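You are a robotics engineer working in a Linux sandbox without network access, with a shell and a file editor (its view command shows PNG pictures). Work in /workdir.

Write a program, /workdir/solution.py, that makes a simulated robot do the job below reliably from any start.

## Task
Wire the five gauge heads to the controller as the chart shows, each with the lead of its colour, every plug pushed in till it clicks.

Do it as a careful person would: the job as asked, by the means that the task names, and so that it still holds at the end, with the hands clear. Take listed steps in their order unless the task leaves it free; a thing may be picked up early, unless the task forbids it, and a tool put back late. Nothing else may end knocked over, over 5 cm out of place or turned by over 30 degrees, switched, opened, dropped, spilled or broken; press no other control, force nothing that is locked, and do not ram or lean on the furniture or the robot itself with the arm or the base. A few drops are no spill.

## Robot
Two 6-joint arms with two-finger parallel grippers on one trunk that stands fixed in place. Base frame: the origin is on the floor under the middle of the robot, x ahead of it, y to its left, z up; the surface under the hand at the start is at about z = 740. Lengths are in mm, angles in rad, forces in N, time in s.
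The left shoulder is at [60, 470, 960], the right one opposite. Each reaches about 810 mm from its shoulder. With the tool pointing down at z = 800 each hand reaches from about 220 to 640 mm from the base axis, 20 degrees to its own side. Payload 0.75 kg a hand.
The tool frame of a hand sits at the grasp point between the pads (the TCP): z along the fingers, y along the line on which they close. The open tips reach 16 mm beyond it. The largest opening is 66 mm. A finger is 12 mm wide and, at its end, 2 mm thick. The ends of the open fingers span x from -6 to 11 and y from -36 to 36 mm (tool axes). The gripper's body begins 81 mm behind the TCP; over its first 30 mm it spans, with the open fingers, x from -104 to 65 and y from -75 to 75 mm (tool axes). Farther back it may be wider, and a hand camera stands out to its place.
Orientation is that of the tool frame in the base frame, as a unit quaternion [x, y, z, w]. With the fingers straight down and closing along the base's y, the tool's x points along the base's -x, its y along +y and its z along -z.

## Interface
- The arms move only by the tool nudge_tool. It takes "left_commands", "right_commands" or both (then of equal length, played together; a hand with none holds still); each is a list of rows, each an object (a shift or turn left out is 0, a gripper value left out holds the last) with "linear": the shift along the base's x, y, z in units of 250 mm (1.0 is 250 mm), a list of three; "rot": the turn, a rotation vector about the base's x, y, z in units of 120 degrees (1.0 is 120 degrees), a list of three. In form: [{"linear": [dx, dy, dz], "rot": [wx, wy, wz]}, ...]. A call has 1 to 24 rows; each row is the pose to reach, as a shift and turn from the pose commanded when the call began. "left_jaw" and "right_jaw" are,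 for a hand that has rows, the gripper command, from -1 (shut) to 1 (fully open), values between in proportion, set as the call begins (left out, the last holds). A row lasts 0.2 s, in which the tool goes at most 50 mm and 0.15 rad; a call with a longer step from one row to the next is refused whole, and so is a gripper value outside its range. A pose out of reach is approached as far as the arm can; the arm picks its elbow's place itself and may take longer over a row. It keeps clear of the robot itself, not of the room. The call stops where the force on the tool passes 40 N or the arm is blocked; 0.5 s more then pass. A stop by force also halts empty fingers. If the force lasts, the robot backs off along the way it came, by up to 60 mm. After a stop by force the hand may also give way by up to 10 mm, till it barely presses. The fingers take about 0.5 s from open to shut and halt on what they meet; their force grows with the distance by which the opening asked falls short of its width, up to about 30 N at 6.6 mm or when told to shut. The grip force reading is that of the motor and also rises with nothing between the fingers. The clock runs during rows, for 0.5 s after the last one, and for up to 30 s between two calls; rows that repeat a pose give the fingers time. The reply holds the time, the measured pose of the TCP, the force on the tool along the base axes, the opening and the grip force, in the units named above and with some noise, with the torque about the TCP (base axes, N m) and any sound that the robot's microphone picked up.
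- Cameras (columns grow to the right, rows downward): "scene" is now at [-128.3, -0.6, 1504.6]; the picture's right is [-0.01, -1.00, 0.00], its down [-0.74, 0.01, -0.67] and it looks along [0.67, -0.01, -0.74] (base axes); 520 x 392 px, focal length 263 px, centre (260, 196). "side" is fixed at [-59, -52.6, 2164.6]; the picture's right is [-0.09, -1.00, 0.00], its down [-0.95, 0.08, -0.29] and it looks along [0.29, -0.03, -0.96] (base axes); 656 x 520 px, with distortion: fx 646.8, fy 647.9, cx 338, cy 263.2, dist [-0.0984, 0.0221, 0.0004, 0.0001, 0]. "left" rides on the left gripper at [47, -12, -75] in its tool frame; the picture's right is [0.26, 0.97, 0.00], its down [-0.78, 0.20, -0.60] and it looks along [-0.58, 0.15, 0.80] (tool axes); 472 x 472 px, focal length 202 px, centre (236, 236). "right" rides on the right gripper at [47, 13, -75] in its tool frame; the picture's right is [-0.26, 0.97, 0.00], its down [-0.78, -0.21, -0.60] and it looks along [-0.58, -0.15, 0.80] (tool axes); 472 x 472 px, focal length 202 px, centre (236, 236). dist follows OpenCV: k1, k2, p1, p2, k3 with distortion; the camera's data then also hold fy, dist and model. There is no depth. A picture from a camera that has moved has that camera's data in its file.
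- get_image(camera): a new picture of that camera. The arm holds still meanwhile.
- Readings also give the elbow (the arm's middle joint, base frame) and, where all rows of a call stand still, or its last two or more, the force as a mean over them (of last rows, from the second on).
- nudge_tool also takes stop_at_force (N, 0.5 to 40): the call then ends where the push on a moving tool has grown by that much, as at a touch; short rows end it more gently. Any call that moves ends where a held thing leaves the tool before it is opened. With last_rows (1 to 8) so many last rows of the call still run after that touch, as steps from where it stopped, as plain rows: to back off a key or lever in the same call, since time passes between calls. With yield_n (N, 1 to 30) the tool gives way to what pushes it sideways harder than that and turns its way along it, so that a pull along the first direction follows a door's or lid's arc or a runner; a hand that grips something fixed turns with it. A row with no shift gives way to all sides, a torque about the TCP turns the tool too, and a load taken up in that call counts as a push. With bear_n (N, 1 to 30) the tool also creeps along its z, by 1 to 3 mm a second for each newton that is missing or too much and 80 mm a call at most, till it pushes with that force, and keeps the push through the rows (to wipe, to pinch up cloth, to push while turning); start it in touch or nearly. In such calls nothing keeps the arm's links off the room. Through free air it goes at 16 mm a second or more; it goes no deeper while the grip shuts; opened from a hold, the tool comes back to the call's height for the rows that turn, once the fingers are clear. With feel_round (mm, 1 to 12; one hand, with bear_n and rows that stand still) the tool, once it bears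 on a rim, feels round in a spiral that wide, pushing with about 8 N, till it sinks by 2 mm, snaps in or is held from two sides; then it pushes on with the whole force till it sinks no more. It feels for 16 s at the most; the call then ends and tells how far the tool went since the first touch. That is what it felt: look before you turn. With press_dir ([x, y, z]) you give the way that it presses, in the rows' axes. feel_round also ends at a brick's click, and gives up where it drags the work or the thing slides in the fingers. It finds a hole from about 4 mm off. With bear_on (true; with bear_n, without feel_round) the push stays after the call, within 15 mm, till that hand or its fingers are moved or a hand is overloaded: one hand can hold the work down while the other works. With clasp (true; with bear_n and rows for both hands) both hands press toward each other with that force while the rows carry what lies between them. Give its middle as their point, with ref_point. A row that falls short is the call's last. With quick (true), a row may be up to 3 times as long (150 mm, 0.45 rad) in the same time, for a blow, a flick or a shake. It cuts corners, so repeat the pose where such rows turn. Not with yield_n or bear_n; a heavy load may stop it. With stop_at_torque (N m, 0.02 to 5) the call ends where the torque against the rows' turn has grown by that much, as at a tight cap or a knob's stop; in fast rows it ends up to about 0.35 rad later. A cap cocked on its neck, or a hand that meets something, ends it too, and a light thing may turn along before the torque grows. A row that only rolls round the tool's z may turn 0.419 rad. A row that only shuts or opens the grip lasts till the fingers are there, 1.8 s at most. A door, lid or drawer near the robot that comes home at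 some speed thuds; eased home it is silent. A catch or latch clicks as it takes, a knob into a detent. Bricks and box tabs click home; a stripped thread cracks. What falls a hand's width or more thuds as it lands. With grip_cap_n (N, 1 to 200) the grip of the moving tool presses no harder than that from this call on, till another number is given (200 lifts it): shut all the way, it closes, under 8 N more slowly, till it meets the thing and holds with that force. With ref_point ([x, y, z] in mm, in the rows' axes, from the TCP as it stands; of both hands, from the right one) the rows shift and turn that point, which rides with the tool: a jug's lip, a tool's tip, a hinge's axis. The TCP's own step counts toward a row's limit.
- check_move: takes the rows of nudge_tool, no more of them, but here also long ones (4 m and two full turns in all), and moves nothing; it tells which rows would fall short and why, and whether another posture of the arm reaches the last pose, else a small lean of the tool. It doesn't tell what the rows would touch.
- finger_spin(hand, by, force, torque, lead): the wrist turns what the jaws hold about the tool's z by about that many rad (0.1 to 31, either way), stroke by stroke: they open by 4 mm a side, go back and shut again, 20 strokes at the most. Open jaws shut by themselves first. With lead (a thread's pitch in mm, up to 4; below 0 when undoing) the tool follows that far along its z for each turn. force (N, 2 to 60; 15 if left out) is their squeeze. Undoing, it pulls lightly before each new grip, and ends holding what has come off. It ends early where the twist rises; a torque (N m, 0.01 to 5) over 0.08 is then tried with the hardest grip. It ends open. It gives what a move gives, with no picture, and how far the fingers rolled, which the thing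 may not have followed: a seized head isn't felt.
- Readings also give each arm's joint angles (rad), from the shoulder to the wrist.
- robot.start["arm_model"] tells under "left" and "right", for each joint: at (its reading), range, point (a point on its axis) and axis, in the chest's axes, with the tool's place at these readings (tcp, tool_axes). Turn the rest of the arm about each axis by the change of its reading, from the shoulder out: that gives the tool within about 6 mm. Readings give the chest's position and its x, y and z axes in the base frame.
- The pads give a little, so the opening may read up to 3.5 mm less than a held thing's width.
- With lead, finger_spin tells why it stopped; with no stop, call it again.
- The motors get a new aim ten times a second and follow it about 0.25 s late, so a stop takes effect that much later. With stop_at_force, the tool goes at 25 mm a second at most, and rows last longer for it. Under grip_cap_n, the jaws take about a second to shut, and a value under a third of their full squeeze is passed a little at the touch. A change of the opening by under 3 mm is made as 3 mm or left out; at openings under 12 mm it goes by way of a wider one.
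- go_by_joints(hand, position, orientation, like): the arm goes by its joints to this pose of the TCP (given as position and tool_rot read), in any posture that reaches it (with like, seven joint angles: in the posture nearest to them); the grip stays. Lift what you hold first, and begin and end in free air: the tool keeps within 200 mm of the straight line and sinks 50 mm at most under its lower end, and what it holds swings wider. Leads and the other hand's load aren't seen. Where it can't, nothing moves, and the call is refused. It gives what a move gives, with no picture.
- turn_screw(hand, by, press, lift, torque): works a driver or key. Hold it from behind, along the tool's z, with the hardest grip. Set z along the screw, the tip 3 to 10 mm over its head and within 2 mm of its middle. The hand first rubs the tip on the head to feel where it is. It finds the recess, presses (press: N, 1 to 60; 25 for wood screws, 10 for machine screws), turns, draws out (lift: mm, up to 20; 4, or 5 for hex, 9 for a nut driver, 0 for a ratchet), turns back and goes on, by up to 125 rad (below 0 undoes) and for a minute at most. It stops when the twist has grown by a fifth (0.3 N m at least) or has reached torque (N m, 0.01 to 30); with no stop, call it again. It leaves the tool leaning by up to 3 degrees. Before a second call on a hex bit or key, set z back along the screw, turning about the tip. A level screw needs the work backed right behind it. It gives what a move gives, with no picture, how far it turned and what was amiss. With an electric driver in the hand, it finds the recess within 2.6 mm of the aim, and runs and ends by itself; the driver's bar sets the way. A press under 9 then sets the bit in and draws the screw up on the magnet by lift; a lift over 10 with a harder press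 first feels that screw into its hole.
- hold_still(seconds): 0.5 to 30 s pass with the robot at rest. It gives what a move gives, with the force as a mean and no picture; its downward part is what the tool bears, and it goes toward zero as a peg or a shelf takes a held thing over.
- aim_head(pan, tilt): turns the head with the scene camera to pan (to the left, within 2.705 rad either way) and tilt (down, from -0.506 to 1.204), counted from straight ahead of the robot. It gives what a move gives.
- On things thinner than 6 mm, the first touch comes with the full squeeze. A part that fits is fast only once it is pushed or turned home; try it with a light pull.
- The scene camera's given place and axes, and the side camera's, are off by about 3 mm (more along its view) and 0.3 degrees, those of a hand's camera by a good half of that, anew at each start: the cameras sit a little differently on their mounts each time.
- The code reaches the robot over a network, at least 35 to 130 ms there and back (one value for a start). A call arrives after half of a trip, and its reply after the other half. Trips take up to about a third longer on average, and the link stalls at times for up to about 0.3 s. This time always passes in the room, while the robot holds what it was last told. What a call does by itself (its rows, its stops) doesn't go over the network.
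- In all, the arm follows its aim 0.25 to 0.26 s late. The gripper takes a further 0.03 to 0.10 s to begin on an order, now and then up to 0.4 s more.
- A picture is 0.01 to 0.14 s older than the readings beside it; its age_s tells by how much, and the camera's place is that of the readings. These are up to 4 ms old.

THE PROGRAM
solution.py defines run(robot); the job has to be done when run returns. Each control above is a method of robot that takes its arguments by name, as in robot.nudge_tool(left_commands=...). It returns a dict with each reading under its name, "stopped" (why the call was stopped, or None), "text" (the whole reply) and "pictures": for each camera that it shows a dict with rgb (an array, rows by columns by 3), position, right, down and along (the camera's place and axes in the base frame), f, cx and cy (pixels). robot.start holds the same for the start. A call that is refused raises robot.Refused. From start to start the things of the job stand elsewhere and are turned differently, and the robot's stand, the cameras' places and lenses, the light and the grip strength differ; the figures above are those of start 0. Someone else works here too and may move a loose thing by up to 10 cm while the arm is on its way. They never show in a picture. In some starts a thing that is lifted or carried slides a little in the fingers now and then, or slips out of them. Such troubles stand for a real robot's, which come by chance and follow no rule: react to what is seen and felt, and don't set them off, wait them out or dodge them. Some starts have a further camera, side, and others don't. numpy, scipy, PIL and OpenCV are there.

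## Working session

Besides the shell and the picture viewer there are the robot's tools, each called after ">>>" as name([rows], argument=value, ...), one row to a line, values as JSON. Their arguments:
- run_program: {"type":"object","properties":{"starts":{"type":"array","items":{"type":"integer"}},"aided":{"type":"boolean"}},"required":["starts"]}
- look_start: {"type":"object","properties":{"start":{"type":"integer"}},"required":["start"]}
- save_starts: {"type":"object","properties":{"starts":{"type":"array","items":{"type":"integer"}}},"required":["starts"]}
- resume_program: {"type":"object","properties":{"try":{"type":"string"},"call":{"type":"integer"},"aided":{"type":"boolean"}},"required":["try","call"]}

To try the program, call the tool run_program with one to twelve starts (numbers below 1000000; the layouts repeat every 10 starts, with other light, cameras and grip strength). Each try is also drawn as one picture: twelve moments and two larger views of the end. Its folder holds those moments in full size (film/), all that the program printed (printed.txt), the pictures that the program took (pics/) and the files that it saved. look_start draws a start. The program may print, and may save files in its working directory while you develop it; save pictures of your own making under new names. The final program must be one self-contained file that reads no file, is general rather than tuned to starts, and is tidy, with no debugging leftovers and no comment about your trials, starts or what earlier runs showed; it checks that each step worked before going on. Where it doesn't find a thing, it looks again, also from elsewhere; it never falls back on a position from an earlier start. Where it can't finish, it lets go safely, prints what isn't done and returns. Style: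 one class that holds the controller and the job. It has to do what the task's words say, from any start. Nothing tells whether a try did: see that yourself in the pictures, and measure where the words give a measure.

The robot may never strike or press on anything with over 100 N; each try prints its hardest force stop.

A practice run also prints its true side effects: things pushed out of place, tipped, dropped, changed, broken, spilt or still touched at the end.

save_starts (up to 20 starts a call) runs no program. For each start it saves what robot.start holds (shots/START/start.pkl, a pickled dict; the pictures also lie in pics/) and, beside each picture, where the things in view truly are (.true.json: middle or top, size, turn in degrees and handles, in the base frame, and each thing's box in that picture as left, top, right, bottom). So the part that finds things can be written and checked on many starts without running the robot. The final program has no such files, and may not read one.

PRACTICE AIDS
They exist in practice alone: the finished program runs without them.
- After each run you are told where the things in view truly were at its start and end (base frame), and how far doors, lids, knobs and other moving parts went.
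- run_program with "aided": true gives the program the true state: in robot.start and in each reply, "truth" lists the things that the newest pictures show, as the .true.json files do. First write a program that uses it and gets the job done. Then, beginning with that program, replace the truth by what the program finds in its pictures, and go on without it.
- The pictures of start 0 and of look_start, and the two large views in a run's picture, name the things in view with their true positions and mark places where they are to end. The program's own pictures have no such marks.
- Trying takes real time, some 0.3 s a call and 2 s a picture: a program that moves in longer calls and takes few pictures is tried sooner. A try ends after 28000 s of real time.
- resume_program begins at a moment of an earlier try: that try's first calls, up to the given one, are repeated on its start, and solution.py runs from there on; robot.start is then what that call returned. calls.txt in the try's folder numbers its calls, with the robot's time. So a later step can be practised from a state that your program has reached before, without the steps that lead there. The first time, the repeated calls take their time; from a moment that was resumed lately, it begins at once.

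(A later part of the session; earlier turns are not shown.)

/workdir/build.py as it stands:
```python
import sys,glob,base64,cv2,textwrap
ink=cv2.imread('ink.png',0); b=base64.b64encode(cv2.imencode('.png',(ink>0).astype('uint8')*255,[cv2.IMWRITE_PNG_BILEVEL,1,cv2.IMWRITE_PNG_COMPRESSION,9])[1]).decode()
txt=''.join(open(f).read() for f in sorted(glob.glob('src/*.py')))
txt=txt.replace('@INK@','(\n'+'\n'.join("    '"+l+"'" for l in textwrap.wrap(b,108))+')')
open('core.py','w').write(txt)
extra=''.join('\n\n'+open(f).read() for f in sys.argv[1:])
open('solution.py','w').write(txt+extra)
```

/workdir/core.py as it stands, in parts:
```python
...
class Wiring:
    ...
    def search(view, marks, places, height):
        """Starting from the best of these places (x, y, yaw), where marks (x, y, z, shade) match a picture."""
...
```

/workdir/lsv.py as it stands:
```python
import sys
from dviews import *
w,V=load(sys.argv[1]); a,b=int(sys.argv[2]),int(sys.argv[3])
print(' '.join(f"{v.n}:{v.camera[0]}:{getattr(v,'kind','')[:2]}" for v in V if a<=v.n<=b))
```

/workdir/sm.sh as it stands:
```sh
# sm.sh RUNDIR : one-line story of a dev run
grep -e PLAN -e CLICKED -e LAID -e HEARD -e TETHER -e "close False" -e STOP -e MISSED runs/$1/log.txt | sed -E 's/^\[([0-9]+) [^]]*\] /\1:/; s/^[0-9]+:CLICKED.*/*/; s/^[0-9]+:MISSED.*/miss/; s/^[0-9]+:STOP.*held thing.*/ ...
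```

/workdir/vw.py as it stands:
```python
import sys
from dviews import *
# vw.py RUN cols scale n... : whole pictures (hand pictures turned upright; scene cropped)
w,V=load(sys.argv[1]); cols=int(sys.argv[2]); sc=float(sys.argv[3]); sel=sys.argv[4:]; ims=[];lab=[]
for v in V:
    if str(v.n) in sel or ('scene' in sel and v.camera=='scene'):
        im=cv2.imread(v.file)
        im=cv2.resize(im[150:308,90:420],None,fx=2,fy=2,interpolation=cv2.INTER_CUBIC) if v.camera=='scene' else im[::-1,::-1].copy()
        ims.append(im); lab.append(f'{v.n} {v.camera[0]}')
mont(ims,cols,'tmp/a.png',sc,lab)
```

```bash
cd /workdir; cp -r src tmp/src_031; python build.py dev.py
```

```text
(no output)
```

>>> run_program(starts=[5170,6171,7172,8173,9174,10175,11176,12177,13178,14179,15183,16180], aided=true)

```text
start 5170: the program ran to its end; ended at 841 s after 702 calls; force stops 0; side effects: none; picture: runs/032_start5170/film.png
truly, at the start (base frame, mm): red gauge lead middle [399.0, -229.0, 743.0]; red gauge plug middle [351.0, 44.0, 747.0], turned 10.0 degrees; red gauge plug middle [448.0, -501.0, 747.0], turned -170.0 degrees; blue gauge lead middle [239.0, -144.0, 743.0]; blue gauge plug middle [224.0, 132.0, 747.0], turned 3.0 degrees; blue gauge plug middle [254.0, -421.0, 747.0], turned -177.0 degrees; yellow gauge lead middle [427.0, -234.0, 746.0]; yellow gauge plug middle [235.0, -250.0, 750.0], turned 134.0 degrees; yellow gauge plug middle [527.0, -442.0, 747.0], turned -173.0 degrees; green gauge lead middle [456.0, -19.0, 743.0]; green gauge plug middle [452.0, 256.0, 747.0], turned 5.0 degrees; green gauge plug middle [456.0, -295.0, 747.0], turned -176.0 degrees; white gauge lead middle [288.0, 23.0, 743.0]; white gauge plug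 middle [287.0, 299.0, 747.0], turned 0.0 degrees; white gauge plug middle [288.0, -254.0, 747.0], turned -180.0 degrees
truly, at the end (base frame, mm): red gauge lead middle [373.0, 55.0, 763.0]; red gauge plug middle [502.0, 200.0, 795.0], turned -89.0 degrees; red gauge plug middle [502.0, -68.0, 795.0], turned -90.0 degrees; blue gauge lead middle [372.0, -15.0, 769.0]; blue gauge plug middle [502.0, 130.0, 795.0], turned -90.0 degrees; blue gauge plug middle [502.0, -152.0, 795.0], turned -90.0 degrees; yellow gauge lead middle [366.0, -18.0, 766.0]; yellow gauge plug middle [502.0, 60.0, 795.0], turned -90.0 degrees; yellow gauge plug middle [502.0, -26.0, 795.0], turned -90.0 degrees; green gauge lead middle [396.0, -165.0, 770.0]; green gauge plug middle [502.0, -194.0, 795.0], turned -91.0 degrees; green gauge plug middle [502.0, -280.0, 795.0], turned -90.0 degrees; white gauge lead middle [367.0, -232.0, 766.0]; white gauge plug middle [503.0, -110.0, 795.0], turned -90.0 degrees; white gauge plug middle [502.0, -350.0, 795.0], turned -90.0 degrees; box file middle [756.0, 520.0, 920.0], turned -90.0 degrees
All ten plugs are home.

start 6171: the program ran to its end; ended at 900 s after 736 calls; force stops 3, the hardest at 40 N; side effects: none; picture: runs/032_start6171/film.png
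truly, at the start (base frame, mm): red gauge lead middle [399.0, -153.0, 743.0]; red gauge plug middle [350.0, 118.0, 747.0], turned 13.0 degrees; red gauge plug middle [434.0, -427.0, 747.0], turned -171.0 degrees; blue gauge lead middle [299.0, -175.0, 743.0]; blue gauge plug middle [307.0, 98.0, 747.0], turned -15.0 degrees; blue gauge plug middle [332.0, -449.0, 747.0], turned -172.0 degrees; yellow gauge lead middle [490.0, -142.0, 743.0]; yellow gauge plug middle [445.0, 131.0, 747.0], turned 9.0 degrees; yellow gauge plug middle [535.0, -415.0, 747.0], turned -171.0 degrees; green gauge lead middle [391.0, -7.0, 743.0]; green gauge plug middle [411.0, 262.0, 747.0], turned 10.0 degrees; green gauge plug middle [357.0, -280.0, 747.0], turned 179.0 degrees; white gauge lead middle [264.0, 63.0, 743.0]; white gauge plug middle [216.0, 334.0, 747.0], turned 10.0 degrees; white gauge plug middle [310.0, -207.0, 747.0], turned -178.0 degrees; wiring chart middle [732.0, 18.0, 873.0], turned -89.0 degrees
truly, at the end (base frame, mm): red gauge lead middle [373.0, 105.0, 763.0]; red gauge plug middle [503.0, 250.0, 795.0], turned -90.0 degrees; red gauge plug middle [502.0, -18.0, 795.0], turned -90.0 degrees; blue gauge lead middle [372.0, 41.0, 769.0]; blue gauge plug middle [502.0, 180.0, 795.0], turned -90.0 degrees; blue gauge plug middle [503.0, -102.0, 795.0], turned -90.0 degrees; yellow gauge lead middle [362.0, 86.0, 764.0]; yellow gauge plug middle [503.0, 110.0, 795.0], turned -90.0 degrees; yellow gauge plug middle [503.0, 24.0, 795.0], turned -90.0 degrees; green gauge lead middle [396.0, -117.0, 771.0]; green gauge plug middle [502.0, -144.0, 795.0], turned -90.0 degrees; green gauge plug middle [502.0, -230.0, 795.0], turned -90.0 degrees; white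 gauge lead middle [367.0, -183.0, 766.0]; white gauge plug middle [502.0, -60.0, 795.0], turned -90.0 degrees; white gauge plug middle [502.0, -300.0, 795.0], turned -90.0 degrees; box file middle [756.0, 570.0, 920.0], turned -90.0 degrees
All ten plugs are home.

start 7172: the program ran to its end; ended at 890 s after 690 calls; force stops 1, the hardest at 40 N; side effects: none; picture: runs/032_start7172/film.png
truly, at the start (base frame, mm): red gauge lead middle [343.0, -136.0, 744.0]; red gauge plug middle [343.0, 139.0, 747.0], turned 1.0 degrees; red gauge plug middle [351.0, -411.0, 747.0], turned -178.0 degrees; blue gauge lead middle [225.0, -98.0, 743.0]; blue gauge plug middle [205.0, 178.0, 747.0], turned 4.0 degrees; blue gauge plug middle [245.0, -374.0, 747.0], turned -176.0 degrees; yellow gauge lead middle [452.0, -117.0, 743.0]; yellow gauge plug middle [429.0, 158.0, 747.0], turned 5.0 degrees; yellow gauge plug middle [475.0, -393.0, 747.0], turned -175.0 degrees; green gauge lead middle [358.0, -18.0, 744.0]; green gauge plug middle [352.0, 257.0, 747.0], turned 4.0 degrees; green gauge plug middle [370.0, -293.0, 747.0], turned -174.0 degrees; white gauge lead middle [290.0, -135.0, 743.0]; white gauge plug middle [289.0, 141.0, 747.0], turned 0.0 degrees; white gauge plug middle [291.0, -412.0, 747.0], turned -180.0 degrees
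truly, at the end (base frame, mm): red gauge lead middle [372.0, 106.0, 764.0]; red gauge plug middle [502.0, 250.0, 795.0], turned -90.0 degrees; red gauge plug middle [503.0, -18.0, 795.0], turned -90.0 degrees; blue gauge lead middle [372.0, 40.0, 768.0]; blue gauge plug middle [502.0, 180.0, 795.0], turned -89.0 degrees; blue gauge plug middle [502.0, -102.0, 795.0], turned -90.0 degrees; yellow gauge lead middle [375.0, 114.0, 765.0]; yellow gauge plug middle [502.0, 110.0, 795.0], turned -90.0 degrees; yellow gauge plug middle [502.0, 24.0, 795.0], turned -90.0 degrees; green gauge lead middle [398.0, -115.0, 768.0]; green gauge plug middle [502.0, -144.0, 795.0], turned -90.0 degrees; green gauge plug middle [503.0, -230.0, 795.0], turned -90.0 degrees; white gauge lead middle [367.0, -177.0, 765.0]; white gauge plug middle [502.0, -60.0, 795.0], turned -90.0 degrees; white gauge plug middle [502.0, -300.0, 795.0], turned -90.0 degrees; box file middle [756.0, 570.0, 920.0], turned -90.0 degrees
All ten plugs are home.

start 8173: the program ran to its end; ended at 840 s after 706 calls; force stops 0; side effects: none; picture: runs/032_start8173/film.png
truly, at the start (base frame, mm): red gauge lead middle [464.0, -275.0, 743.0]; red gauge plug middle [492.0, 0.0, 747.0], turned -6.0 degrees; red gauge plug middle [436.0, -550.0, 747.0], turned 174.0 degrees; blue gauge lead middle [261.0, -186.0, 743.0]; blue gauge plug middle [245.0, 90.0, 747.0], turned 3.0 degrees; blue gauge plug middle [276.0, -462.0, 747.0], turned -177.0 degrees; yellow gauge lead middle [436.0, -164.0, 743.0]; yellow gauge plug middle [456.0, 112.0, 747.0], turned -4.0 degrees; yellow gauge plug middle [416.0, -439.0, 747.0], turned 176.0 degrees; green gauge lead middle [359.0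, -87.0, 743.0]; green gauge plug middle [326.0, 188.0, 747.0], turned 7.0 degrees; green gauge plug middle [393.0, -361.0, 747.0], turned -173.0 degrees; white gauge lead middle [339.0, -48.0, 744.0]; white gauge plug middle [405.0, 217.0, 747.0], turned -5.0 degrees; white gauge plug middle [290.0, -317.0, 747.0], turned 176.0 degrees
truly, at the end (base frame, mm): red gauge lead middle [374.0, 3.0, 765.0]; red gauge plug middle [502.0, 150.0, 795.0], turned -90.0 degrees; red gauge plug middle [502.0, -118.0, 795.0], turned -90.0 degrees; blue gauge lead middle [372.0, -58.0, 767.0]; blue gauge plug middle [502.0, 80.0, 795.0], turned -89.0 degrees; blue gauge plug middle [502.0, -202.0, 795.0], turned -90.0 degrees; yellow gauge lead middle [393.0, 27.0, 761.0]; yellow gauge plug middle [502.0, 10.0, 795.0], turned -90.0 degrees; yellow gauge plug middle [502.0, -76.0, 795.0], turned -91.0 degrees; green gauge lead middle [360.0, -277.0, 766.0]; green gauge plug middle [502.0, -244.0, 795.0], turned -90.0 degrees; green gauge plug middle [502.0, -330.0, 795.0], turned -90.0 degrees; white gauge lead middle [367.0, -282.0, 764.0]; white gauge plug middle [502.0, -160.0, 795.0], turned -90.0 degrees; white gauge plug middle [502.0, -400.0, 795.0], turned -90.0 degrees; box file middle [756.0, 470.0, 920.0], turned -90.0 degrees
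All ten plugs are home.

start 9174: the program ran to its end; ended at 850 s after 704 calls; force stops 0; side effects: none; picture: runs/032_start9174/film.png
truly, at the start (base frame, mm): red gauge lead middle [338.0, 20.0, 743.0]; red gauge plug middle [345.0, 297.0, 747.0], turned -1.0 degrees; red gauge plug middle [331.0, -256.0, 747.0], turned 179.0 degrees; blue gauge lead middle [233.0, -123.0, 743.0]; blue gauge plug middle [282.0, 145.0, 747.0], turned -11.0 degrees; blue gauge plug middle [231.0, -395.0, 747.0], turned -177.0 degrees; yellow gauge lead middle [393.0, -131.0, 743.0]; yellow gauge plug middle [395.0, 144.0, 747.0], turned 5.0 degrees; yellow gauge plug middle [367.0, -406.0, 747.0], turned 174.0 degrees; green gauge lead middle [442.0, 31.0, 743.0]; green gauge plug middle [408.0, 305.0, 747.0], turned 6.0 degrees; green gauge plug middle [474.0, -244.0, 747.0], turned -173.0 degrees; white gauge lead middle [247.0, 32.0, 743.0]; white gauge plug middle [245.0, 305.0, 747.0], turned -1.0 degrees; white gauge plug middle [265.0, -239.0, 747.0], turned 176.0 degrees
truly, at the end (base frame, mm): red gauge lead middle [370.0, 115.0, 767.0]; red gauge plug middle [503.0, 250.0, 795.0], turned -90.0 degrees; red gauge plug middle [502.0, -18.0, 795.0], turned -90.0 degrees; blue gauge lead middle [372.0, 41.0, 769.0]; blue gauge plug middle [502.0, 180.0, 795.0], turned -90.0 degrees; blue gauge plug middle [502.0, -102.0, 795.0], turned -90.0 degrees; yellow gauge lead middle [371.0, 105.0, 764.0]; yellow gauge plug middle [503.0, 110.0, 795.0], turned -90.0 degrees; yellow gauge plug middle [502.0, 24.0, 795.0], turned -90.0 degrees; green gauge lead middle [364.0, -214.0, 765.0]; green gauge plug middle [502.0, -144.0, 795.0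], turned -90.0 degrees; green gauge plug middle [502.0, -230.0, 795.0], turned -90.0 degrees; white gauge lead middle [366.0, -183.0, 768.0]; white gauge plug middle [502.0, -60.0, 795.0], turned -90.0 degrees; white gauge plug middle [502.0, -300.0, 795.0], turned -90.0 degrees; box file middle [756.0, 570.0, 920.0], turned -90.0 degrees
All ten plugs are home.

start 10175: the program ran to its end; ended at 1012 s after 827 calls; force stops 10, the hardest at 40 N; side effects: none; picture: runs/032_start10175/film.png
truly, at the start (base frame, mm): red gauge lead middle [365.0, -101.0, 743.0]; red gauge plug middle [357.0, 176.0, 747.0], turned 2.0 degrees; red gauge plug middle [374.0, -378.0, 747.0], turned -179.0 degrees; blue gauge lead middle [268.0, -88.0, 743.0]; blue gauge plug middle [263.0, 187.0, 747.0], turned 3.0 degrees; blue gauge plug middle [290.0, -362.0, 747.0], turned -175.0 degrees; yellow gauge lead middle [478.0, 45.0, 743.0]; yellow gauge plug middle [467.0, 321.0, 747.0], turned 2.0 degrees; yellow gauge plug middle [490.0, -231.0, 747.0], turned -178.0 degrees; green gauge lead middle [401.0, 23.0, 743.0]; green gauge plug middle [414.0, 298.0, 747.0], turned -3.0 degrees; green gauge plug middle [396.0, -253.0, 747.0], turned 179.0 degrees; white gauge lead middle [326.0, -4.0, 743.0]; white gauge plug middle [346.0, 270.0, 747.0], turned -12.0 degrees; white gauge plug middle [266.0, -267.0, 747.0], turned 152.0 degrees
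truly, at the end (base frame, mm): red gauge lead middle [379.0, 96.0, 762.0]; red gauge plug middle [502.0, 250.0, 795.0], turned -90.0 degrees; red gauge plug middle [503.0, -18.0, 795.0], turned -90.0 degrees; blue gauge lead middle [373.0, 40.0, 766.0]; blue gauge plug middle [502.0, 180.0, 795.0], turned -90.0 degrees; blue gauge plug middle [503.0, -102.0, 795.0], turned -90.0 degrees; yellow gauge lead middle [382.0, 8.0, 767.0]; yellow gauge plug middle [502.0, 110.0, 795.0], turned -90.0 degrees; yellow gauge plug middle [502.0, 24.0, 795.0], turned -90.0 degrees; green gauge lead middle [388.0, -124.0, 765.0]; green gauge plug middle [502.0, -144.0, 795.0], turned -92.0 degrees; green gauge plug middle [502.0, -230.0, 795.0], turned -90.0 degrees; white gauge lead middle [368.0, -174.0, 764.0]; white gauge plug middle [502.0, -60.0, 795.0], turned -90.0 degrees; white gauge plug middle [503.0, -300.0, 795.0], turned -90.0 degrees; box file middle [756.0, 570.0, 920.0], turned -90.0 degrees
All ten plugs are home.

start 11176: the program ran to its end; ended at 996 s after 797 calls; force stops 6, the hardest at 40 N; side effects: none; picture: runs/032_start11176/film.png
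truly, at the start (base frame, mm): red gauge lead middle [343.0, 113.0, 743.0]; red gauge plug middle [337.0, 389.0, 747.0], turned 1.0 degrees; red gauge plug middle [350.0, -164.0, 747.0], turned -179.0 degrees; blue gauge lead middle [236.0, -52.0, 743.0]; blue gauge plug middle [222.0, 223.0, 747.0], turned 0.0 degrees; blue gauge plug middle [253.0, -328.0, 747.0], turned -176.0 degrees; yellow gauge lead middle [464.0, -98.0, 743.0]; yellow gauge plug middle [437.0, 177.0, 747.0], turned 6.0 degrees; yellow gauge plug middle [486.0, -374.0, 747.0], turned -175.0 degrees; green gauge lead middle [449.0, -32.0, 743.0]; green gauge plug middle [496.0, 235.0, 747.0], turned 3.0 degrees; green gauge plug middle [407.0, -302.0, 747.0], turned 175.0 degrees; white gauge lead middle [213.0, 5.0, 743.0]; white gauge plug middle [264.0, 272.0, 747.0], turned -8.0 degrees; white gauge plug middle [214.0, -266.0, 747.0], turned -170.0 degrees
truly, at the end (base frame, mm): red gauge lead middle [370.0, 164.0, 767.0]; red gauge plug middle [502.0, 300.0, 795.0], turned -90.0 degrees; red gauge plug middle [503.0, 32.0, 795.0], turned -90.0 degrees; blue gauge lead middle [372.0, 92.0, 769.0]; blue gauge plug middle [502.0, 230.0, 795.0], turned -90.0 degrees; blue gauge plug middle [502.0, -52.0, 795.0], turned -90.0 degrees; yellow gauge lead middle [363.0, 136.0, 763.0]; yellow gauge plug middle [503.0, 160.0, 795.0], turned -90.0 degrees; yellow gauge plug middle [502.0, 74.0, 795.0], turned -90.0 degrees; green gauge lead middle [403.0, -202.0, 758.0]; green gauge plug middle [503.0, -94.0, 795.0], turned -90.0 degrees; green gauge plug middle [502.0, -180.0, 795.0], turned -90.0 degrees; white gauge lead middle [367.0, -131.0, 765.0]; white gauge plug middle [502.0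, -10.0, 795.0], turned -90.0 degrees; white gauge plug middle [503.0, -250.0, 795.0], turned -90.0 degrees; box file middle [756.0, 620.0, 920.0], turned -90.0 degrees
All ten plugs are home.

start 12177: the program ran to its end; ended at 784 s after 672 calls; force stops 0; side effects: none; picture: runs/032_start12177/film.png
truly, at the start (base frame, mm): red gauge lead middle [342.0, -139.0, 743.0]; red gauge plug middle [308.0, 135.0, 748.0], turned 14.0 degrees; red gauge plug middle [359.0, -416.0, 747.0], turned -176.0 degrees; blue gauge lead middle [297.0, 31.0, 744.0]; blue gauge plug middle [361.0, 298.0, 747.0], turned -10.0 degrees; blue gauge plug middle [253.0, -240.0, 747.0], turned -178.0 degrees; yellow gauge lead middle [469.0, -127.0, 743.0]; yellow gauge plug middle [392.0, 139.0, 747.0], turned 18.0 degrees; yellow gauge plug middle [530.0, -396.0, 747.0], turned -169.0 degrees; green gauge lead middle [425.0, -13.0, 743.0]; green gauge plug middle [441.0, 261.0, 747.0], turned 1.0 degrees; green gauge plug middle [405.0, -289.0, 747.0], turned 176.0 degrees; white gauge lead middle [279.0, -16.0, 743.0]; white gauge plug middle [271.0, 254.0, 747.0], turned -8.0 degrees; white gauge plug middle [320.0, -283.0, 747.0], turned 178.0 degrees
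truly, at the end (base frame, mm): red gauge lead middle [382.0, 40.0, 761.0]; red gauge plug middle [502.0, 200.0, 795.0], turned -90.0 degrees; red gauge plug middle [502.0, -68.0, 795.0], turned -90.0 degrees; blue gauge lead middle [373.0, -14.0, 764.0]; blue gauge plug middle [502.0, 130.0, 795.0], turned -89.0 degrees; blue gauge plug middle [503.0, -152.0, 795.0], turned -90.0 degrees; yellow gauge lead middle [360.0, 7.0, 766.0]; yellow gauge plug middle [502.0, 60.0, 795.0], turned -90.0 degrees; yellow gauge plug middle [502.0, -26.0, 795.0], turned -89.0 degrees; green gauge lead middle [387.0, -178.0, 764.0]; green gauge plug middle [502.0, -194.0, 795.0], turned -90.0 degrees; green gauge plug middle [502.0, -280.0, 795.0], turned -90.0 degrees; white gauge lead middle [368.0, -225.0, 765.0]; white gauge plug middle [502.0, -110.0, 795.0], turned -90.0 degrees; white gauge plug middle [503.0, -350.0, 795.0], turned -90.0 degrees; box file middle [756.0, 520.0, 920.0], turned -90.0 degrees
All ten plugs are home.

start 13178: the program ran to its end; ended at 1137 s after 945 calls; force stops 5, the hardest at 40 N; side effects: none; picture: runs/032_start13178/film.png
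truly, at the start (base frame, mm): red gauge lead middle [415.0, -61.0, 748.0]; red gauge plug middle [470.0, 206.0, 747.0], turned -1.0 degrees; red gauge plug middle [336.0, -326.0, 749.0], turned 166.0 degrees; blue gauge lead middle [264.0, -78.0, 744.0]; blue gauge plug middle [306.0, 194.0, 747.0], turned -6.0 degrees; blue gauge plug middle [254.0, -351.0, 747.0], turned -175.0 degrees; yellow gauge lead middle [424.0, 50.0, 743.0]; yellow gauge plug middle [420.0, 325.0, 747.0], turned 0.0 degrees; yellow gauge plug middle [426.0, -224.0, 747.0], turned 174.0 degrees; green gauge lead middle [356.0, 55.0, 743.0]; green gauge plug middle [354.0, 332.0, 747.0], turned 0.0 degrees; green gauge plug middle [356.0, -222.0, 747.0], turned 179.0 degrees; white gauge lead middle [270.0, -54.0, 743.0]; white gauge plug middle [267.0, 218.0, 747.0], turned -5.0 degrees; white gauge plug middle [291.0, -325.0, 747.0], turned 175.0 degrees
truly, at the end (base frame, mm): red gauge lead middle [411.0, 99.0, 772.0]; red gauge plug middle [502.0, 250.0, 795.0], turned -89.0 degrees; red gauge plug middle [515.0, 86.0, 757.0], turned -32.0 degrees; blue gauge lead middle [373.0, 40.0, 766.0]; blue gauge plug middle [502.0, 180.0, 795.0], turned -90.0 degrees; blue gauge plug middle [502.0, -102.0, 795.0], turned -90.0 degrees; yellow gauge lead middle [370.0, 104.0, 763.0]; yellow gauge plug middle [503.0, 110.0, 795.0], turned -90.0 degrees; yellow gauge plug middle [503.0, 24.0, 795.0], turned -90.0 degrees; green gauge lead middle [360.0, -177.0, 764.0]; green gauge plug middle [502.0, -144.0, 795.0], turned -90.0 degrees; green gauge plug middle [502.0, -230.0, 795.0], turned -90.0 degrees; white gauge lead middle [366.0, -183.0, 769.0]; white gauge plug middle [502.0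, -60.0, 796.0], turned -90.0 degrees; white gauge plug middle [502.0, -300.0, 795.0], turned -90.0 degrees; box file middle [756.0, 570.0, 920.0], turned -90.0 degrees
Not done: no plug is home in CH2.

start 14179: the program ran to its end; ended at 804 s after 649 calls; force stops 2, the hardest at 40 N; side effects: none; picture: runs/032_start14179/film.png
truly, at the start (base frame, mm): red gauge lead middle [341.0, 161.0, 743.0]; red gauge plug middle [345.0, 437.0, 747.0], turned -3.0 degrees; red gauge plug middle [338.0, -116.0, 747.0], turned 179.0 degrees; blue gauge lead middle [216.0, 44.0, 743.0]; blue gauge plug middle [207.0, 321.0, 747.0], turned 2.0 degrees; blue gauge plug middle [225.0, -232.0, 747.0], turned -178.0 degrees; yellow gauge lead middle [469.0, 103.0, 743.0]; yellow gauge plug middle [451.0, 378.0, 747.0], turned 4.0 degrees; yellow gauge plug middle [487.0, -173.0, 747.0], turned -176.0 degrees; green gauge lead middle [363.0, 74.0, 743.0]; green gauge plug middle [357.0, 350.0, 747.0], turned 1.0 degrees; green gauge plug middle [369.0, -202.0, 747.0], turned -179.0 degrees; white gauge lead middle [259.0, 145.0, 743.0]; white gauge plug middle [230.0, 420.0, 747.0], turned 6.0 degrees; white gauge plug middle [288.0, -130.0, 747.0], turned -174.0 degrees
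truly, at the end (base frame, mm): red gauge lead middle [371.0, 214.0, 765.0]; red gauge plug middle [503.0, 350.0, 795.0], turned -90.0 degrees; red gauge plug middle [502.0, 82.0, 795.0], turned -90.0 degrees; blue gauge lead middle [371.0, 140.0, 771.0]; blue gauge plug middle [502.0, 280.0, 795.0], turned -89.0 degrees; blue gauge plug middle [502.0, -2.0, 796.0], turned -89.0 degrees; yellow gauge lead middle [360.0, 173.0, 765.0]; yellow gauge plug middle [502.0, 210.0, 795.0], turned -90.0 degrees; yellow gauge plug middle [503.0, 124.0, 795.0], turned -90.0 degrees; green gauge lead middle [362.0, -104.0, 765.0]; green gauge plug middle [502.0, -44.0, 795.0], turned -90.0 degrees; green gauge plug middle [502.0, -130.0, 795.0], turned -90.0 degrees; white gauge lead middle [366.0, -83.0, 768.0]; white gauge plug middle [503.0, 40.0, 795.0], turned -90.0 degrees; white gauge plug middle [503.0, -200.0, 795.0], turned -90.0 degrees; clipboard middle [716.0, -500.0, 749.0], turned -95.0 degrees
All ten plugs are home.

start 15183: the program ran to its end; ended at 818 s after 682 calls; force stops 1, the hardest at 40 N; side effects: none; picture: runs/032_start15183/film.png
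truly, at the start (base frame, mm): red gauge lead middle [464.0, -275.0, 743.0]; red gauge plug middle [492.0, 0.0, 747.0], turned -6.0 degrees; red gauge plug middle [436.0, -550.0, 747.0], turned 174.0 degrees; blue gauge lead middle [261.0, -186.0, 743.0]; blue gauge plug middle [245.0, 90.0, 747.0], turned 3.0 degrees; blue gauge plug middle [276.0, -462.0, 747.0], turned -177.0 degrees; yellow gauge lead middle [436.0, -164.0, 743.0]; yellow gauge plug middle [456.0, 112.0, 747.0], turned -4.0 degrees; yellow gauge plug middle [416.0, -439.0, 747.0], turned 176.0 degrees; green gauge lead middle [359.0, -87.0, 743.0]; green gauge plug middle [326.0, 188.0, 747.0], turned 7.0 degrees; green gauge plug middle [393.0, -361.0, 747.0], turned -173.0 degrees; white gauge lead middle [339.0, -48.0, 744.0]; white gauge plug middle [405.0, 217.0, 747.0], turned -5.0 degrees; white gauge plug middle [290.0, -317.0, 747.0], turned 176.0 degrees
truly, at the end (base frame, mm): red gauge lead middle [375.0, 3.0, 765.0]; red gauge plug middle [502.0, 150.0, 795.0], turned -90.0 degrees; red gauge plug middle [503.0, -118.0, 795.0], turned -90.0 degrees; blue gauge lead middle [373.0, -57.0, 766.0]; blue gauge plug middle [502.0, 80.0, 795.0], turned -90.0 degrees; blue gauge plug middle [502.0, -202.0, 795.0], turned -90.0 degrees; yellow gauge lead middle [397.0, 26.0, 760.0]; yellow gauge plug middle [502.0, 10.0, 795.0], turned -89.0 degrees; yellow gauge plug middle [503.0, -76.0, 795.0], turned -90.0 degrees; green gauge lead middle [360.0, -278.0, 766.0]; green gauge plug middle [502.0, -244.0, 795.0], turned -90.0 degrees; green gauge plug middle [502.0, -330.0, 795.0], turned -90.0 degrees; white gauge lead middle [368.0, -282.0, 764.0]; white gauge plug middle [503.0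, -160.0, 795.0], turned -90.0 degrees; white gauge plug middle [503.0, -400.0, 795.0], turned -90.0 degrees; box file middle [756.0, 470.0, 920.0], turned -90.0 degrees
All ten plugs are home.

start 16180: the program ran to its end; ended at 854 s after 710 calls; force stops 1, the hardest at 40 N; side effects: none; picture: runs/032_start16180/film.png
truly, at the start (base frame, mm): red gauge lead middle [399.0, -229.0, 743.0]; red gauge plug middle [351.0, 44.0, 747.0], turned 10.0 degrees; red gauge plug middle [448.0, -501.0, 747.0], turned -170.0 degrees; blue gauge lead middle [239.0, -144.0, 743.0]; blue gauge plug middle [224.0, 132.0, 747.0], turned 3.0 degrees; blue gauge plug middle [254.0, -421.0, 747.0], turned -177.0 degrees; yellow gauge lead middle [427.0, -234.0, 746.0]; yellow gauge plug middle [235.0, -250.0, 750.0], turned 134.0 degrees; yellow gauge plug middle [527.0, -442.0, 747.0], turned -173.0 degrees; green gauge lead middle [456.0, -19.0, 743.0]; green gauge plug middle [452.0, 256.0, 747.0], turned 5.0 degrees; green gauge plug middle [456.0, -295.0, 747.0], turned -176.0 degrees; white gauge lead middle [288.0, 23.0, 743.0]; white gauge plug middle [287.0, 299.0, 747.0], turned 0.0 degrees; white gauge plug middle [288.0, -254.0, 747.0], turned -180.0 degrees
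truly, at the end (base frame, mm): red gauge lead middle [373.0, 57.0, 763.0]; red gauge plug middle [503.0, 200.0, 795.0], turned -90.0 degrees; red gauge plug middle [502.0, -68.0, 795.0], turned -90.0 degrees; blue gauge lead middle [371.0, -10.0, 770.0]; blue gauge plug middle [502.0, 130.0, 795.0], turned -89.0 degrees; blue gauge plug middle [502.0, -152.0, 795.0], turned -90.0 degrees; yellow gauge lead middle [361.0, 1.0, 764.0]; yellow gauge plug middle [502.0, 60.0, 795.0], turned -90.0 degrees; yellow gauge plug middle [502.0, -26.0, 795.0], turned -90.0 degrees; green gauge lead middle [398.0, -164.0, 770.0]; green gauge plug middle [502.0, -194.0, 795.0], turned -90.0 degrees; green gauge plug middle [502.0, -280.0, 795.0], turned -90.0 degrees; white gauge lead middle [367.0, -232.0, 765.0]; white gauge plug middle [502.0, -110.0, 795.0], turned -90.0 degrees; white gauge plug middle [502.0, -350.0, 795.0], turned -90.0 degrees; box file middle [756.0, 520.0, 920.0], turned -90.0 degrees
All ten plugs are home.
```

```bash
cd /workdir; bash sm.sh 032_start13178; echo; grep -n -e "PLAN red" -e HEARD -e TETHER -e LAID -e INSPECT.red -e SEATED runs/032_start13178/log.txt | cut -c1-170 | head -60
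```

```text
82:wE(292,-321,-95)m >(280,-440) 107:wE(281,-446,-91)d 108:bB(304,195,85)d 108:gD(355,-214,-95)m >(340,-600) 132:gCH5(373,-50,86)d 137:yC(418,322,90)m >(420,520) 160:yCH1(429,-25,-91)d l7 164:rA(470,207,82)d l-14 165:rA(470,207,82)d l-14 * 212:rCH2(352,-233,-99)d * 262:yCH1(429,-25,-91)d l7 273:HEARD thud 276:HEARD pop * 313:yC(421,494,79)d * 365:gCH5(380,-12,88)d * 406:gD(344,-574,-95)d * 454:bB(304,195,84)d * 498:bCH4(245,-250,-91)d l-14 * 544:wE(280,-445,-92)d * 589:wCH3(258,120,93)d l7 S S S miss S miss S * miss 737:rCH2(517,87,76)m a-182 notseen 873:PLAN red None 908:PLAN red None 

42:[99 t133 r211] LAID white [ 280. -440.  747.] [-88.7   0.    0. ]
51:[107 t145 r229] SEATED 0
72:[124 t178 r290] LAID green [ 340. -600.  747.] [-90.   0.   0.]
81:[132 t191 r311] SEATED 0
96:[151 t220 r363] LAID yellow [420. 520. 747.] [90.  0.  0.]
105:[160 t234 r382] SEATED 0
112:[164 t237 r391] PLAN red A (470,207,82 r0) left direct tilt 28 lean -14 along 4 high 0 flip 0 open 25 cost 3.9
113:[164 t237 r391] SEATED 0
119:[165 t237 r395] PLAN red A (470,207,82 r0) left direct tilt 28 lean -14 along 4 high 0 flip 0 open 25 cost 3.9
134:[212 t290 r488] PLAN red CH2 (352,-233,-99 r0) right direct tilt 35 lean 0 along 4 high 3 flip 0 open 23 cost 5.2
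144:[254 t336 r597] SEATED 2 A CH2
155:[273 t361 r656] HEARD thud
157:[276 t366 r674] HEARD pop
177:[354 t447 r859] SEATED 4 A CH2 CH1 C
209:[445 t553 r1045] SEATED 6 A CH2 CH1 C CH5 D
241:[537 t657 r1241] SEATED 8 A CH2 CH1 C CH5 D B CH4
288:[680 t816 r1514] SEATED 10 A CH2 CH1 C CH5 D B CH4 E CH3
295:[702 t832 r1534] INSPECT red CH2 None None [(array([515.8,  88.7, 757. ]), 63.0, 55, [736.0, 778.0])]
303:[734 t866 r1577] INSPECT red A 0.3 q0.91 [(array([499.4, 250. , 795. ]), 1.0, 91, [787.0, 802.0])]
309:[737 t868 r1583] PLAN red CH2 (517,87,76 r0) left move tilt 21 lean 0 along -182 high 0 flip 0 open 19 cost 16.2
351:[873 t1072 r1810] PLAN red None
352:[873 t1072 r1810] SEATED 9 E D CH5 CH4 CH3 CH1 C B A
359:[895 t1088 r1828] INSPECT red CH2 None None [(array([513.6,  83.8, 757. ]), 58.0, 56, [736.0, 778.0])]
363:[908 t1102 r1841] INSPECT red A 0.5 q0.90 [(array([499.4, 250. , 795. ]), 1.0, 91, [787.0, 802.0])]
364:[908 t1102 r1841] PLAN red None
371:[930 t1121 r1859] INSPECT red CH2 None None [(array([513.6,  83.8, 757. ]), 58.0, 56, [736.0, 778.0])]
375:[943 t1134 r1870] INSPECT red A 0.4 q0.94 [(array([499.4, 250. , 795. ]), 1.0, 91, [787.0, 802.0])]
```

```bash
cd /workdir; sed -n '145,166p;304,316p' runs/032_start13178/log.txt | cut -c1-200; python lsv.py 032_start13178 250 320; python lsv.py 032_start13178 730 760
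```

```text
[258 t339 r603] survey right [ 460. -118.  935.] y(429,-25,-91|1.14)
[262 t345 r610] survey left [459. 401. 934.] y(429,-25,-91|1.14) y(419,519,94|1.32)
[262 t345 r612]   option CH1 [429. -25. 747.] -91 roll 0 left direct tilt 35 lean 7 along 4 high 0 flip 0 open 25 cost 2.0
[262 t345 r612]   option C [419. 519. 747.] 94 roll 0 left direct tilt 35 lean 0 along 4 high 0 flip 0 open 28 cost 0.0
[262 t345 r612]   option CH1 [429. -25. 747.] -91 roll 0 left move tilt 21 lean 7 along 4 high 0 flip 0 open 25 cost 2.5
[262 t345 r612]   option C [419. 519. 747.] 94 roll 0 left move tilt 10 lean 0 along 4 high 0 flip 0 open 28 cost 0.0
[262 t345 r612]   option CH1 [429. -25. 747.] -91 roll 0 right move tilt 0 lean 7 along 4 high 0 flip 0 open 25 cost 2.8
[262 t345 r612] PLAN yellow CH1 (429,-25,-91 r0) left direct tilt 35 lean 7 along 4 high 0 flip 0 open 25 cost 2.0
[266 t352 r623] close True q0.99 [427.6 -25.7 747.7] [-90.9   0.1  -1.2] truth [(array([429. , -27.4, 747. ]), 269.0, 90, [740.0, 754.0])]
[272 t360 r648] grip left 0 -> 14.9 at [430.9 -21.6 766.2] F [-2.6, 4.5, 18.5]
[273 t361 r656] HEARD thud
[275 t362 r661] held q0.85 tip [-4.3  0.1  5. ] tilt 34.3 yaxis [ 0.02  1.   -0.02] w 14.9
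[276 t366 r674] HEARD pop
[282 t372 r692] rig left n 13 jump [0.18 0.34 0.1 ] [-0.02  0.02 -0.06] misfit 0.9 loc-glob [-0.05 -0.1  -0.06]
[282 t372 r692] held q0.89 tip [-3.5  0.1  4.9] tilt 34.0 yaxis [ 0.01  1.   -0.04] w 14.9
[286 t376 r705] rig left n 8 jump [ 0.18 -0.25  0.07] [-0.   -0.05  0.01] misfit 1.1 loc-glob [-0.18  0.19 -0.15]
[286 t376 r705] held q0.88 tip [-3.5  0.2  4.9] tilt 34.0 yaxis [ 0.01  1.   -0.04] w 14.9
[307 t394 r760] CLICKED [0.  0.5] -5.9 -5.1 | -0.9(-0.6,1.1) -0.3(-0.8,0.4) 1.8 3.7 4.7 5.0 5.9 6.0 6.3 7.2 7.3 11.2! 11.2 11.0
[308 t395 r764] grip left 27 -> 27.0 at [487.5  26.9 814.2] F [2.9, -2.4, -1.4]
[313 t402 r771] survey left [460. 400. 941.] y(421,494,79|1.37)
[313 t402 r772]   option C [421. 494. 747.] 79 roll 0 left direct tilt 35 lean 0 along 4 high 0 flip 0 open 28 cost 0.0
[313 t402 r772]   option C [421. 494. 747.] 79 roll 0 left move tilt 10 lean 0 along 4 high 0 flip 0 open 28 cost 0.0
[737 t868 r1582] survey left [461. 114. 937.] r(517,87,76|1.10)
[737 t868 r1583]   option CH2 [517.  87. 747.] 76 roll 0 left move tilt 21 lean 0 along -182 high 0 flip 0 open 19 cost 16.2
[737 t868 r1583]   place [ 360. -180.  747.] [-90.   0.   0.] cost 6.7 0.1s
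[737 t868 r1583]   option CH2 [517.  87. 747.] 76 roll 0 right move tilt 10 lean 0 along -162 high 0 flip 0 open 19 cost 15.2
[737 t868 r1583]   place [ 360. -180.  747.] [-90.   0.   0.] cost 8.3 0.1s
[737 t868 r1583] PLAN red CH2 (517,87,76 r0) left move tilt 21 lean 0 along -182 high 0 flip 0 open 19 cost 16.2
[741 t875 r1589] close False lead [419.1 -28.7 747. ] [-33.5   0.    0. ] shift [ -8.29 -12.5 ]
[745 t879 r1595] survey left [463. 114. 936.] r(517,87,76|0.93)
[749 t887 r1606] survey right [ 459. -112.  934.] r(517,87,76|0.93)
[753 t894 r1614] survey left [460. 402. 935.] r(517,87,76|0.93)
[756 t897 r1618] survey right [ 465. -400.  937.] r(517,87,76|0.93)
[759 t901 r1625] survey left [378. 113. 983.] r(517,87,76|0.93)
[763 t908 r1632] survey right [ 375. -410.  972.] r(517,87,76|0.93)
255:s: 258:r:su 262:l:su 266:l:cl 275:l:he 282:l:he 286:l:he 313:l:su 317:l:cl
731:l:in 734:l:in 737:l:su 741:l:le 745:l:su 749:r:su 753:l:su 756:r:su 759:l:su
```

```bash
cd /workdir; python vw.py 032_start13178 4 0.95 258 266 275 282 737 741 745 749
```

```text
(no output)
```

View /workdir/tmp/a.png

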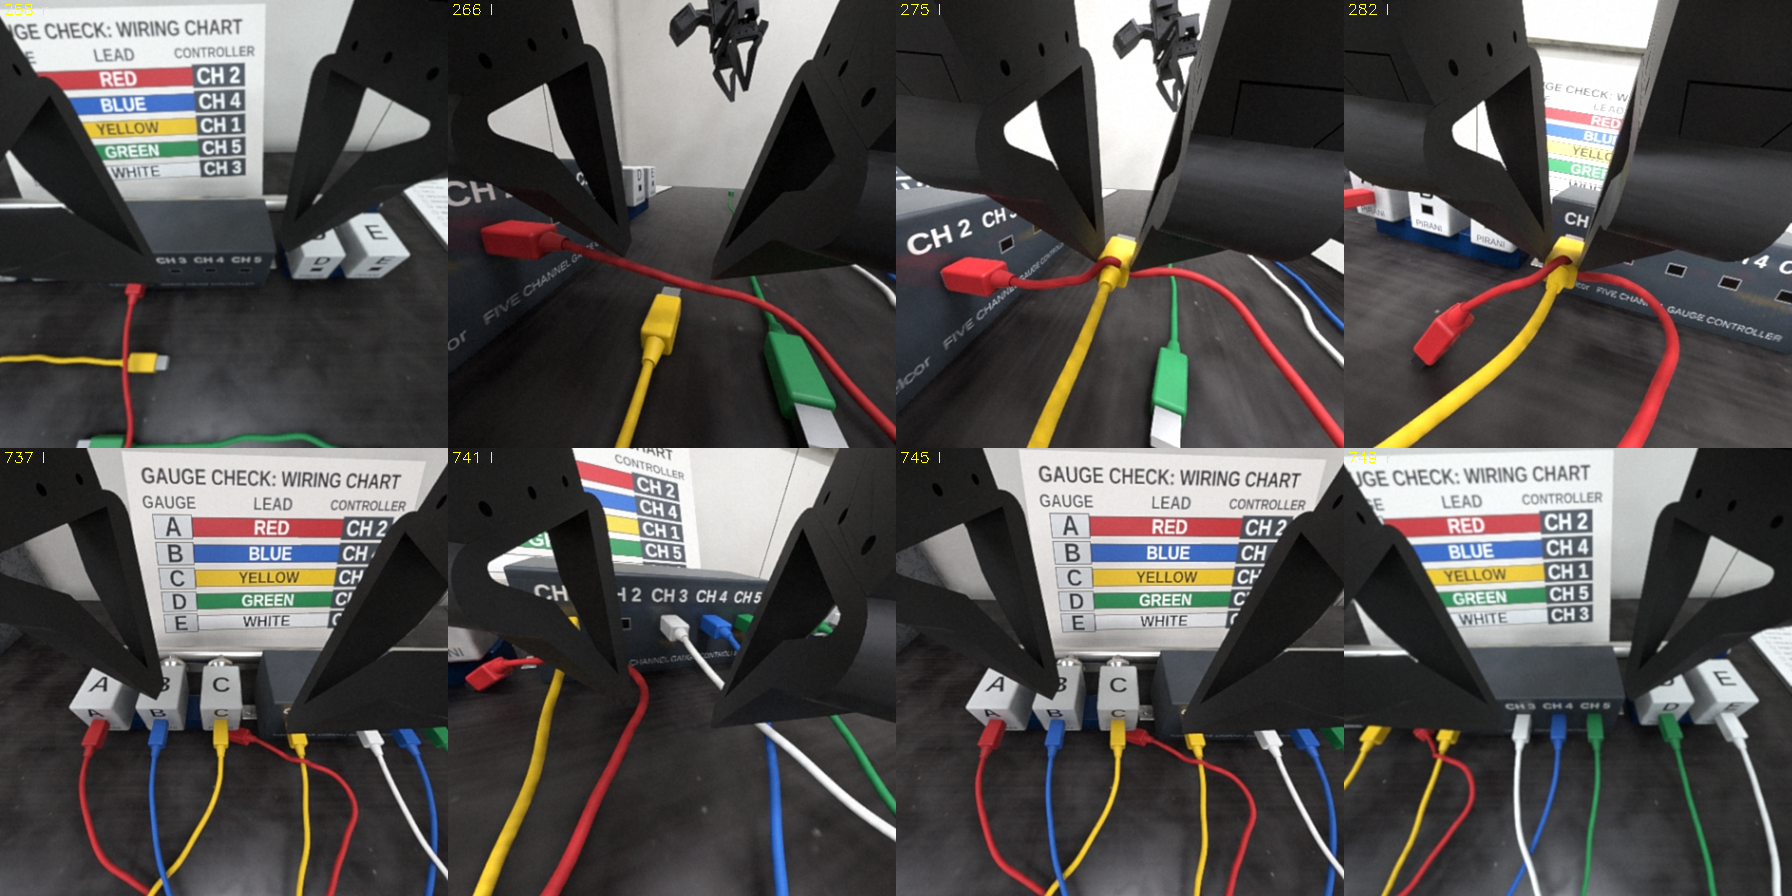

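```bash
cd /workdir
cat > t47.py <<'E'
import glob,re,sys,numpy as np
S={'A':310,'B':240,'C':170,'CH1':84,'CH2':42,'CH3':0,'CH4':-42,'CH5':-84,'D':-170,'E':-240}
COL={'A':'r','CH2':'r','B':'b','CH4':'b','C':'y','CH1':'y','D':'g','CH5':'g','E':'w','CH3':'w'}
RY=[-110,-60,-60,-160,-60,-60,-10,-110,-60,40]
tot=0
for d in sorted(sum((glob.glob(f'runs/{p}_start*') for p in sys.argv[1:]),[])):
    ry=RY[int(d[-1])]; seated=set(); L=open(d+'/log.txt').read().split('\n'); order=''
    idx=[i for i,l in enumerate(L) if ' PLAN ' in l and 'None' not in l]
    for a,b in zip(idx,idx[1:]+[len(L)]):
        m=re.search(r'^\[(\d+).*PLAN (\w)\w+ (\w+) \((-?\d+),(-?\d+),(-?\d+)',L[a]); n,c,name,x,y=m[1],m[2],m[3],int(m[4]),int(m[5])
        seg='\n'.join(L[a:b]); picked='grip' in seg; tot+=picked
        near=[(abs(y-ry-S[s]),s) for s in seated if COL[s]!=c]
        ev=[k for k in('thud','pop','TETHER','held thing') if k in seg]
        lane=near and x>516-190 and min(near)[0]<35
        if picked and (lane or ev): print(d[5:],n,c,name,(x,y),'lane' if lane else '    ',min(near) if near else '',ev,'CLICKED' in seg)
        if 'CLICKED' in seg: seated.add(name); order+=c
    print('   ',d[5:],order)
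print(tot)
E
python t47.py 024 030 032
```

```text
024_start130 439 r CH2 (404, -272) lane (8, 'D') [] True
024_start130 697 y CH1 (479, -321) lane (29, 'E') [] True
    024_start130 yggrrwwbby
024_start131 479 r CH2 (397, -221) lane (9, 'D') [] True
    024_start131 yyggrrbbww
024_start132 334 r A (297, -103)      (41, 'CH5') ['held thing'] False
024_start132 382 r A (340, 138) lane (28, 'C') [] True
    024_start132 yyggrrwwbb
024_start133 431 g CH5 (334, 119) lane (31, 'A') [] True
    024_start133 yyrrggwwbb
    024_start134 ggyyrrwwbb
    024_start135 yyggrrwwbb
024_start136 458 r CH2 (343, -99) lane (5, 'CH5') [] True
    024_start136 ggyyrrwwbb
024_start137 374 r CH2 (340, -274) lane (6, 'D') [] True
024_start137 425 w E (348, -198) lane (4, 'CH5') [] True
    024_start137 yyggrrwwbb
024_start138 267 y CH1 (429, -26) lane (8, 'CH2') [] False
024_start138 288 y CH1 (436, -19) lane (1, 'CH2') [] False
024_start138 311 y CH1 (417, -17) lane (1, 'CH2') [] True
024_start138 407 g CH5 (387, -5) lane (13, 'CH2') [] False
024_start138 433 g CH5 (323, -7)      (11, 'CH2') ['pop'] True
024_start138 670 w CH3 (261, 111)      (1, 'C') ['pop'] True
024_start138 775 r CH2 (479, -31) lane (29, 'CH3') [] False
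024_start138 795 r A (434, 174) lane (6, 'B') ['pop', 'TETHER'] False
024_start138 823 r A (420, 260)      (80, 'B') ['thud'] False
024_start138 847 r CH2 (489, -33) lane (27, 'CH3') [] False
024_start138 867 r A (411, 254)      (74, 'B') ['TETHER'] False
024_start138 979 r CH2 (488, -36) lane (24, 'CH3') [] False
024_start138 996 r CH2 (490, -35) lane (25, 'CH3') [] False
024_start138 1017 r CH2 (487, -35) lane (25, 'CH3') [] False
024_start138 1035 r CH2 (329, -167) lane (23, 'CH5') [] True
    024_start138 rryyggbbwwrrb
024_start139 95 b B (203, 321)       ['held thing'] False
024_start139 390 r CH2 (334, -113) lane (17, 'D') [] True
024_start139 608 b CH4 (360, -119) lane (11, 'D') [] False
024_start139 728 b CH4 (360, -121) lane (9, 'D') [] True
    024_start139 yyggrrwwbb
030_start140 454 r CH2 (414, -267) lane (13, 'D') [] True
    030_start140 yyggrrwwbb
030_start141 346 r A (350, 116) lane (6, 'C') [] False
030_start141 424 r CH2 (402, -216) lane (14, 'D') [] True
030_start141 1674 b CH4 (332, -283) lane (17, 'E') [] True
    030_start141 yyggrrwbbw
030_start143 475 g CH5 (334, 120) lane (30, 'A') ['thud', 'TETHER'] False
030_start143 492 g CH5 (333, 129) lane (21, 'A') [] True
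    030_start143 yrrggwwbb
030_start147 373 y CH1 (451, -216) lane (22, 'CH5') [] True
030_start147 590 r CH2 (352, -271) lane (9, 'D') [] True
030_start147 642 w E (389, -258) lane (22, 'D') [] True
    030_start147 ggyyrrwwbb
    030_start148 yyggrrwwbb
030_start149 330 r CH2 (335, -112) lane (18, 'D') [] True
    030_start149 yyggrrwwbb
030_start150 431 r CH2 (412, -265) lane (15, 'D') [] True
    030_start150 yyggrrwwbb
030_start158 262 y CH1 (429, -25) lane (7, 'CH2') [] False
030_start158 283 y CH1 (442, -29) lane (11, 'CH2') [] True
030_start158 378 g CH5 (352, -22) lane (4, 'CH2') [] True
    030_start158 rryyggbbww
032_start10175 472 r CH2 (368, -221) lane (9, 'D') [] False
    032_start10175 yyggrrwwbb
    032_start11176 ggyyrrwbb
032_start12177 377 r CH2 (364, -274) lane (6, 'D') [] True
032_start12177 426 w E (365, -268) lane (12, 'D') [] True
    032_start12177 yyggrrwwbb
032_start13178 262 y CH1 (429, -25) lane (7, 'CH2') ['thud', 'pop'] True
032_start13178 365 g CH5 (380, -12) lane (6, 'CH2') [] True
    032_start13178 rryyggbbww
032_start14179 319 r CH2 (335, -113) lane (17, 'D') [] True
032_start14179 506 b B (204, 317)      (33, 'A') ['thud', 'held thing'] False
    032_start14179 yyggrrwwbb
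    032_start15183 yyrrggwwbb
032_start16180 445 r CH2 (409, -268) lane (12, 'D') [] True
    032_start16180 yyggrrwwbb
032_start5170 442 r CH2 (409, -268) lane (12, 'D') [] True
    032_start5170 yyggrrbbww
032_start6171 419 r CH2 (396, -222) lane (8, 'D') [] True
    032_start6171 yyggrrbbww
    032_start7172 yyggrrwwbb
    032_start8173 yyrrggwwbb
    032_start9174 ggyyrrbbww
437
```

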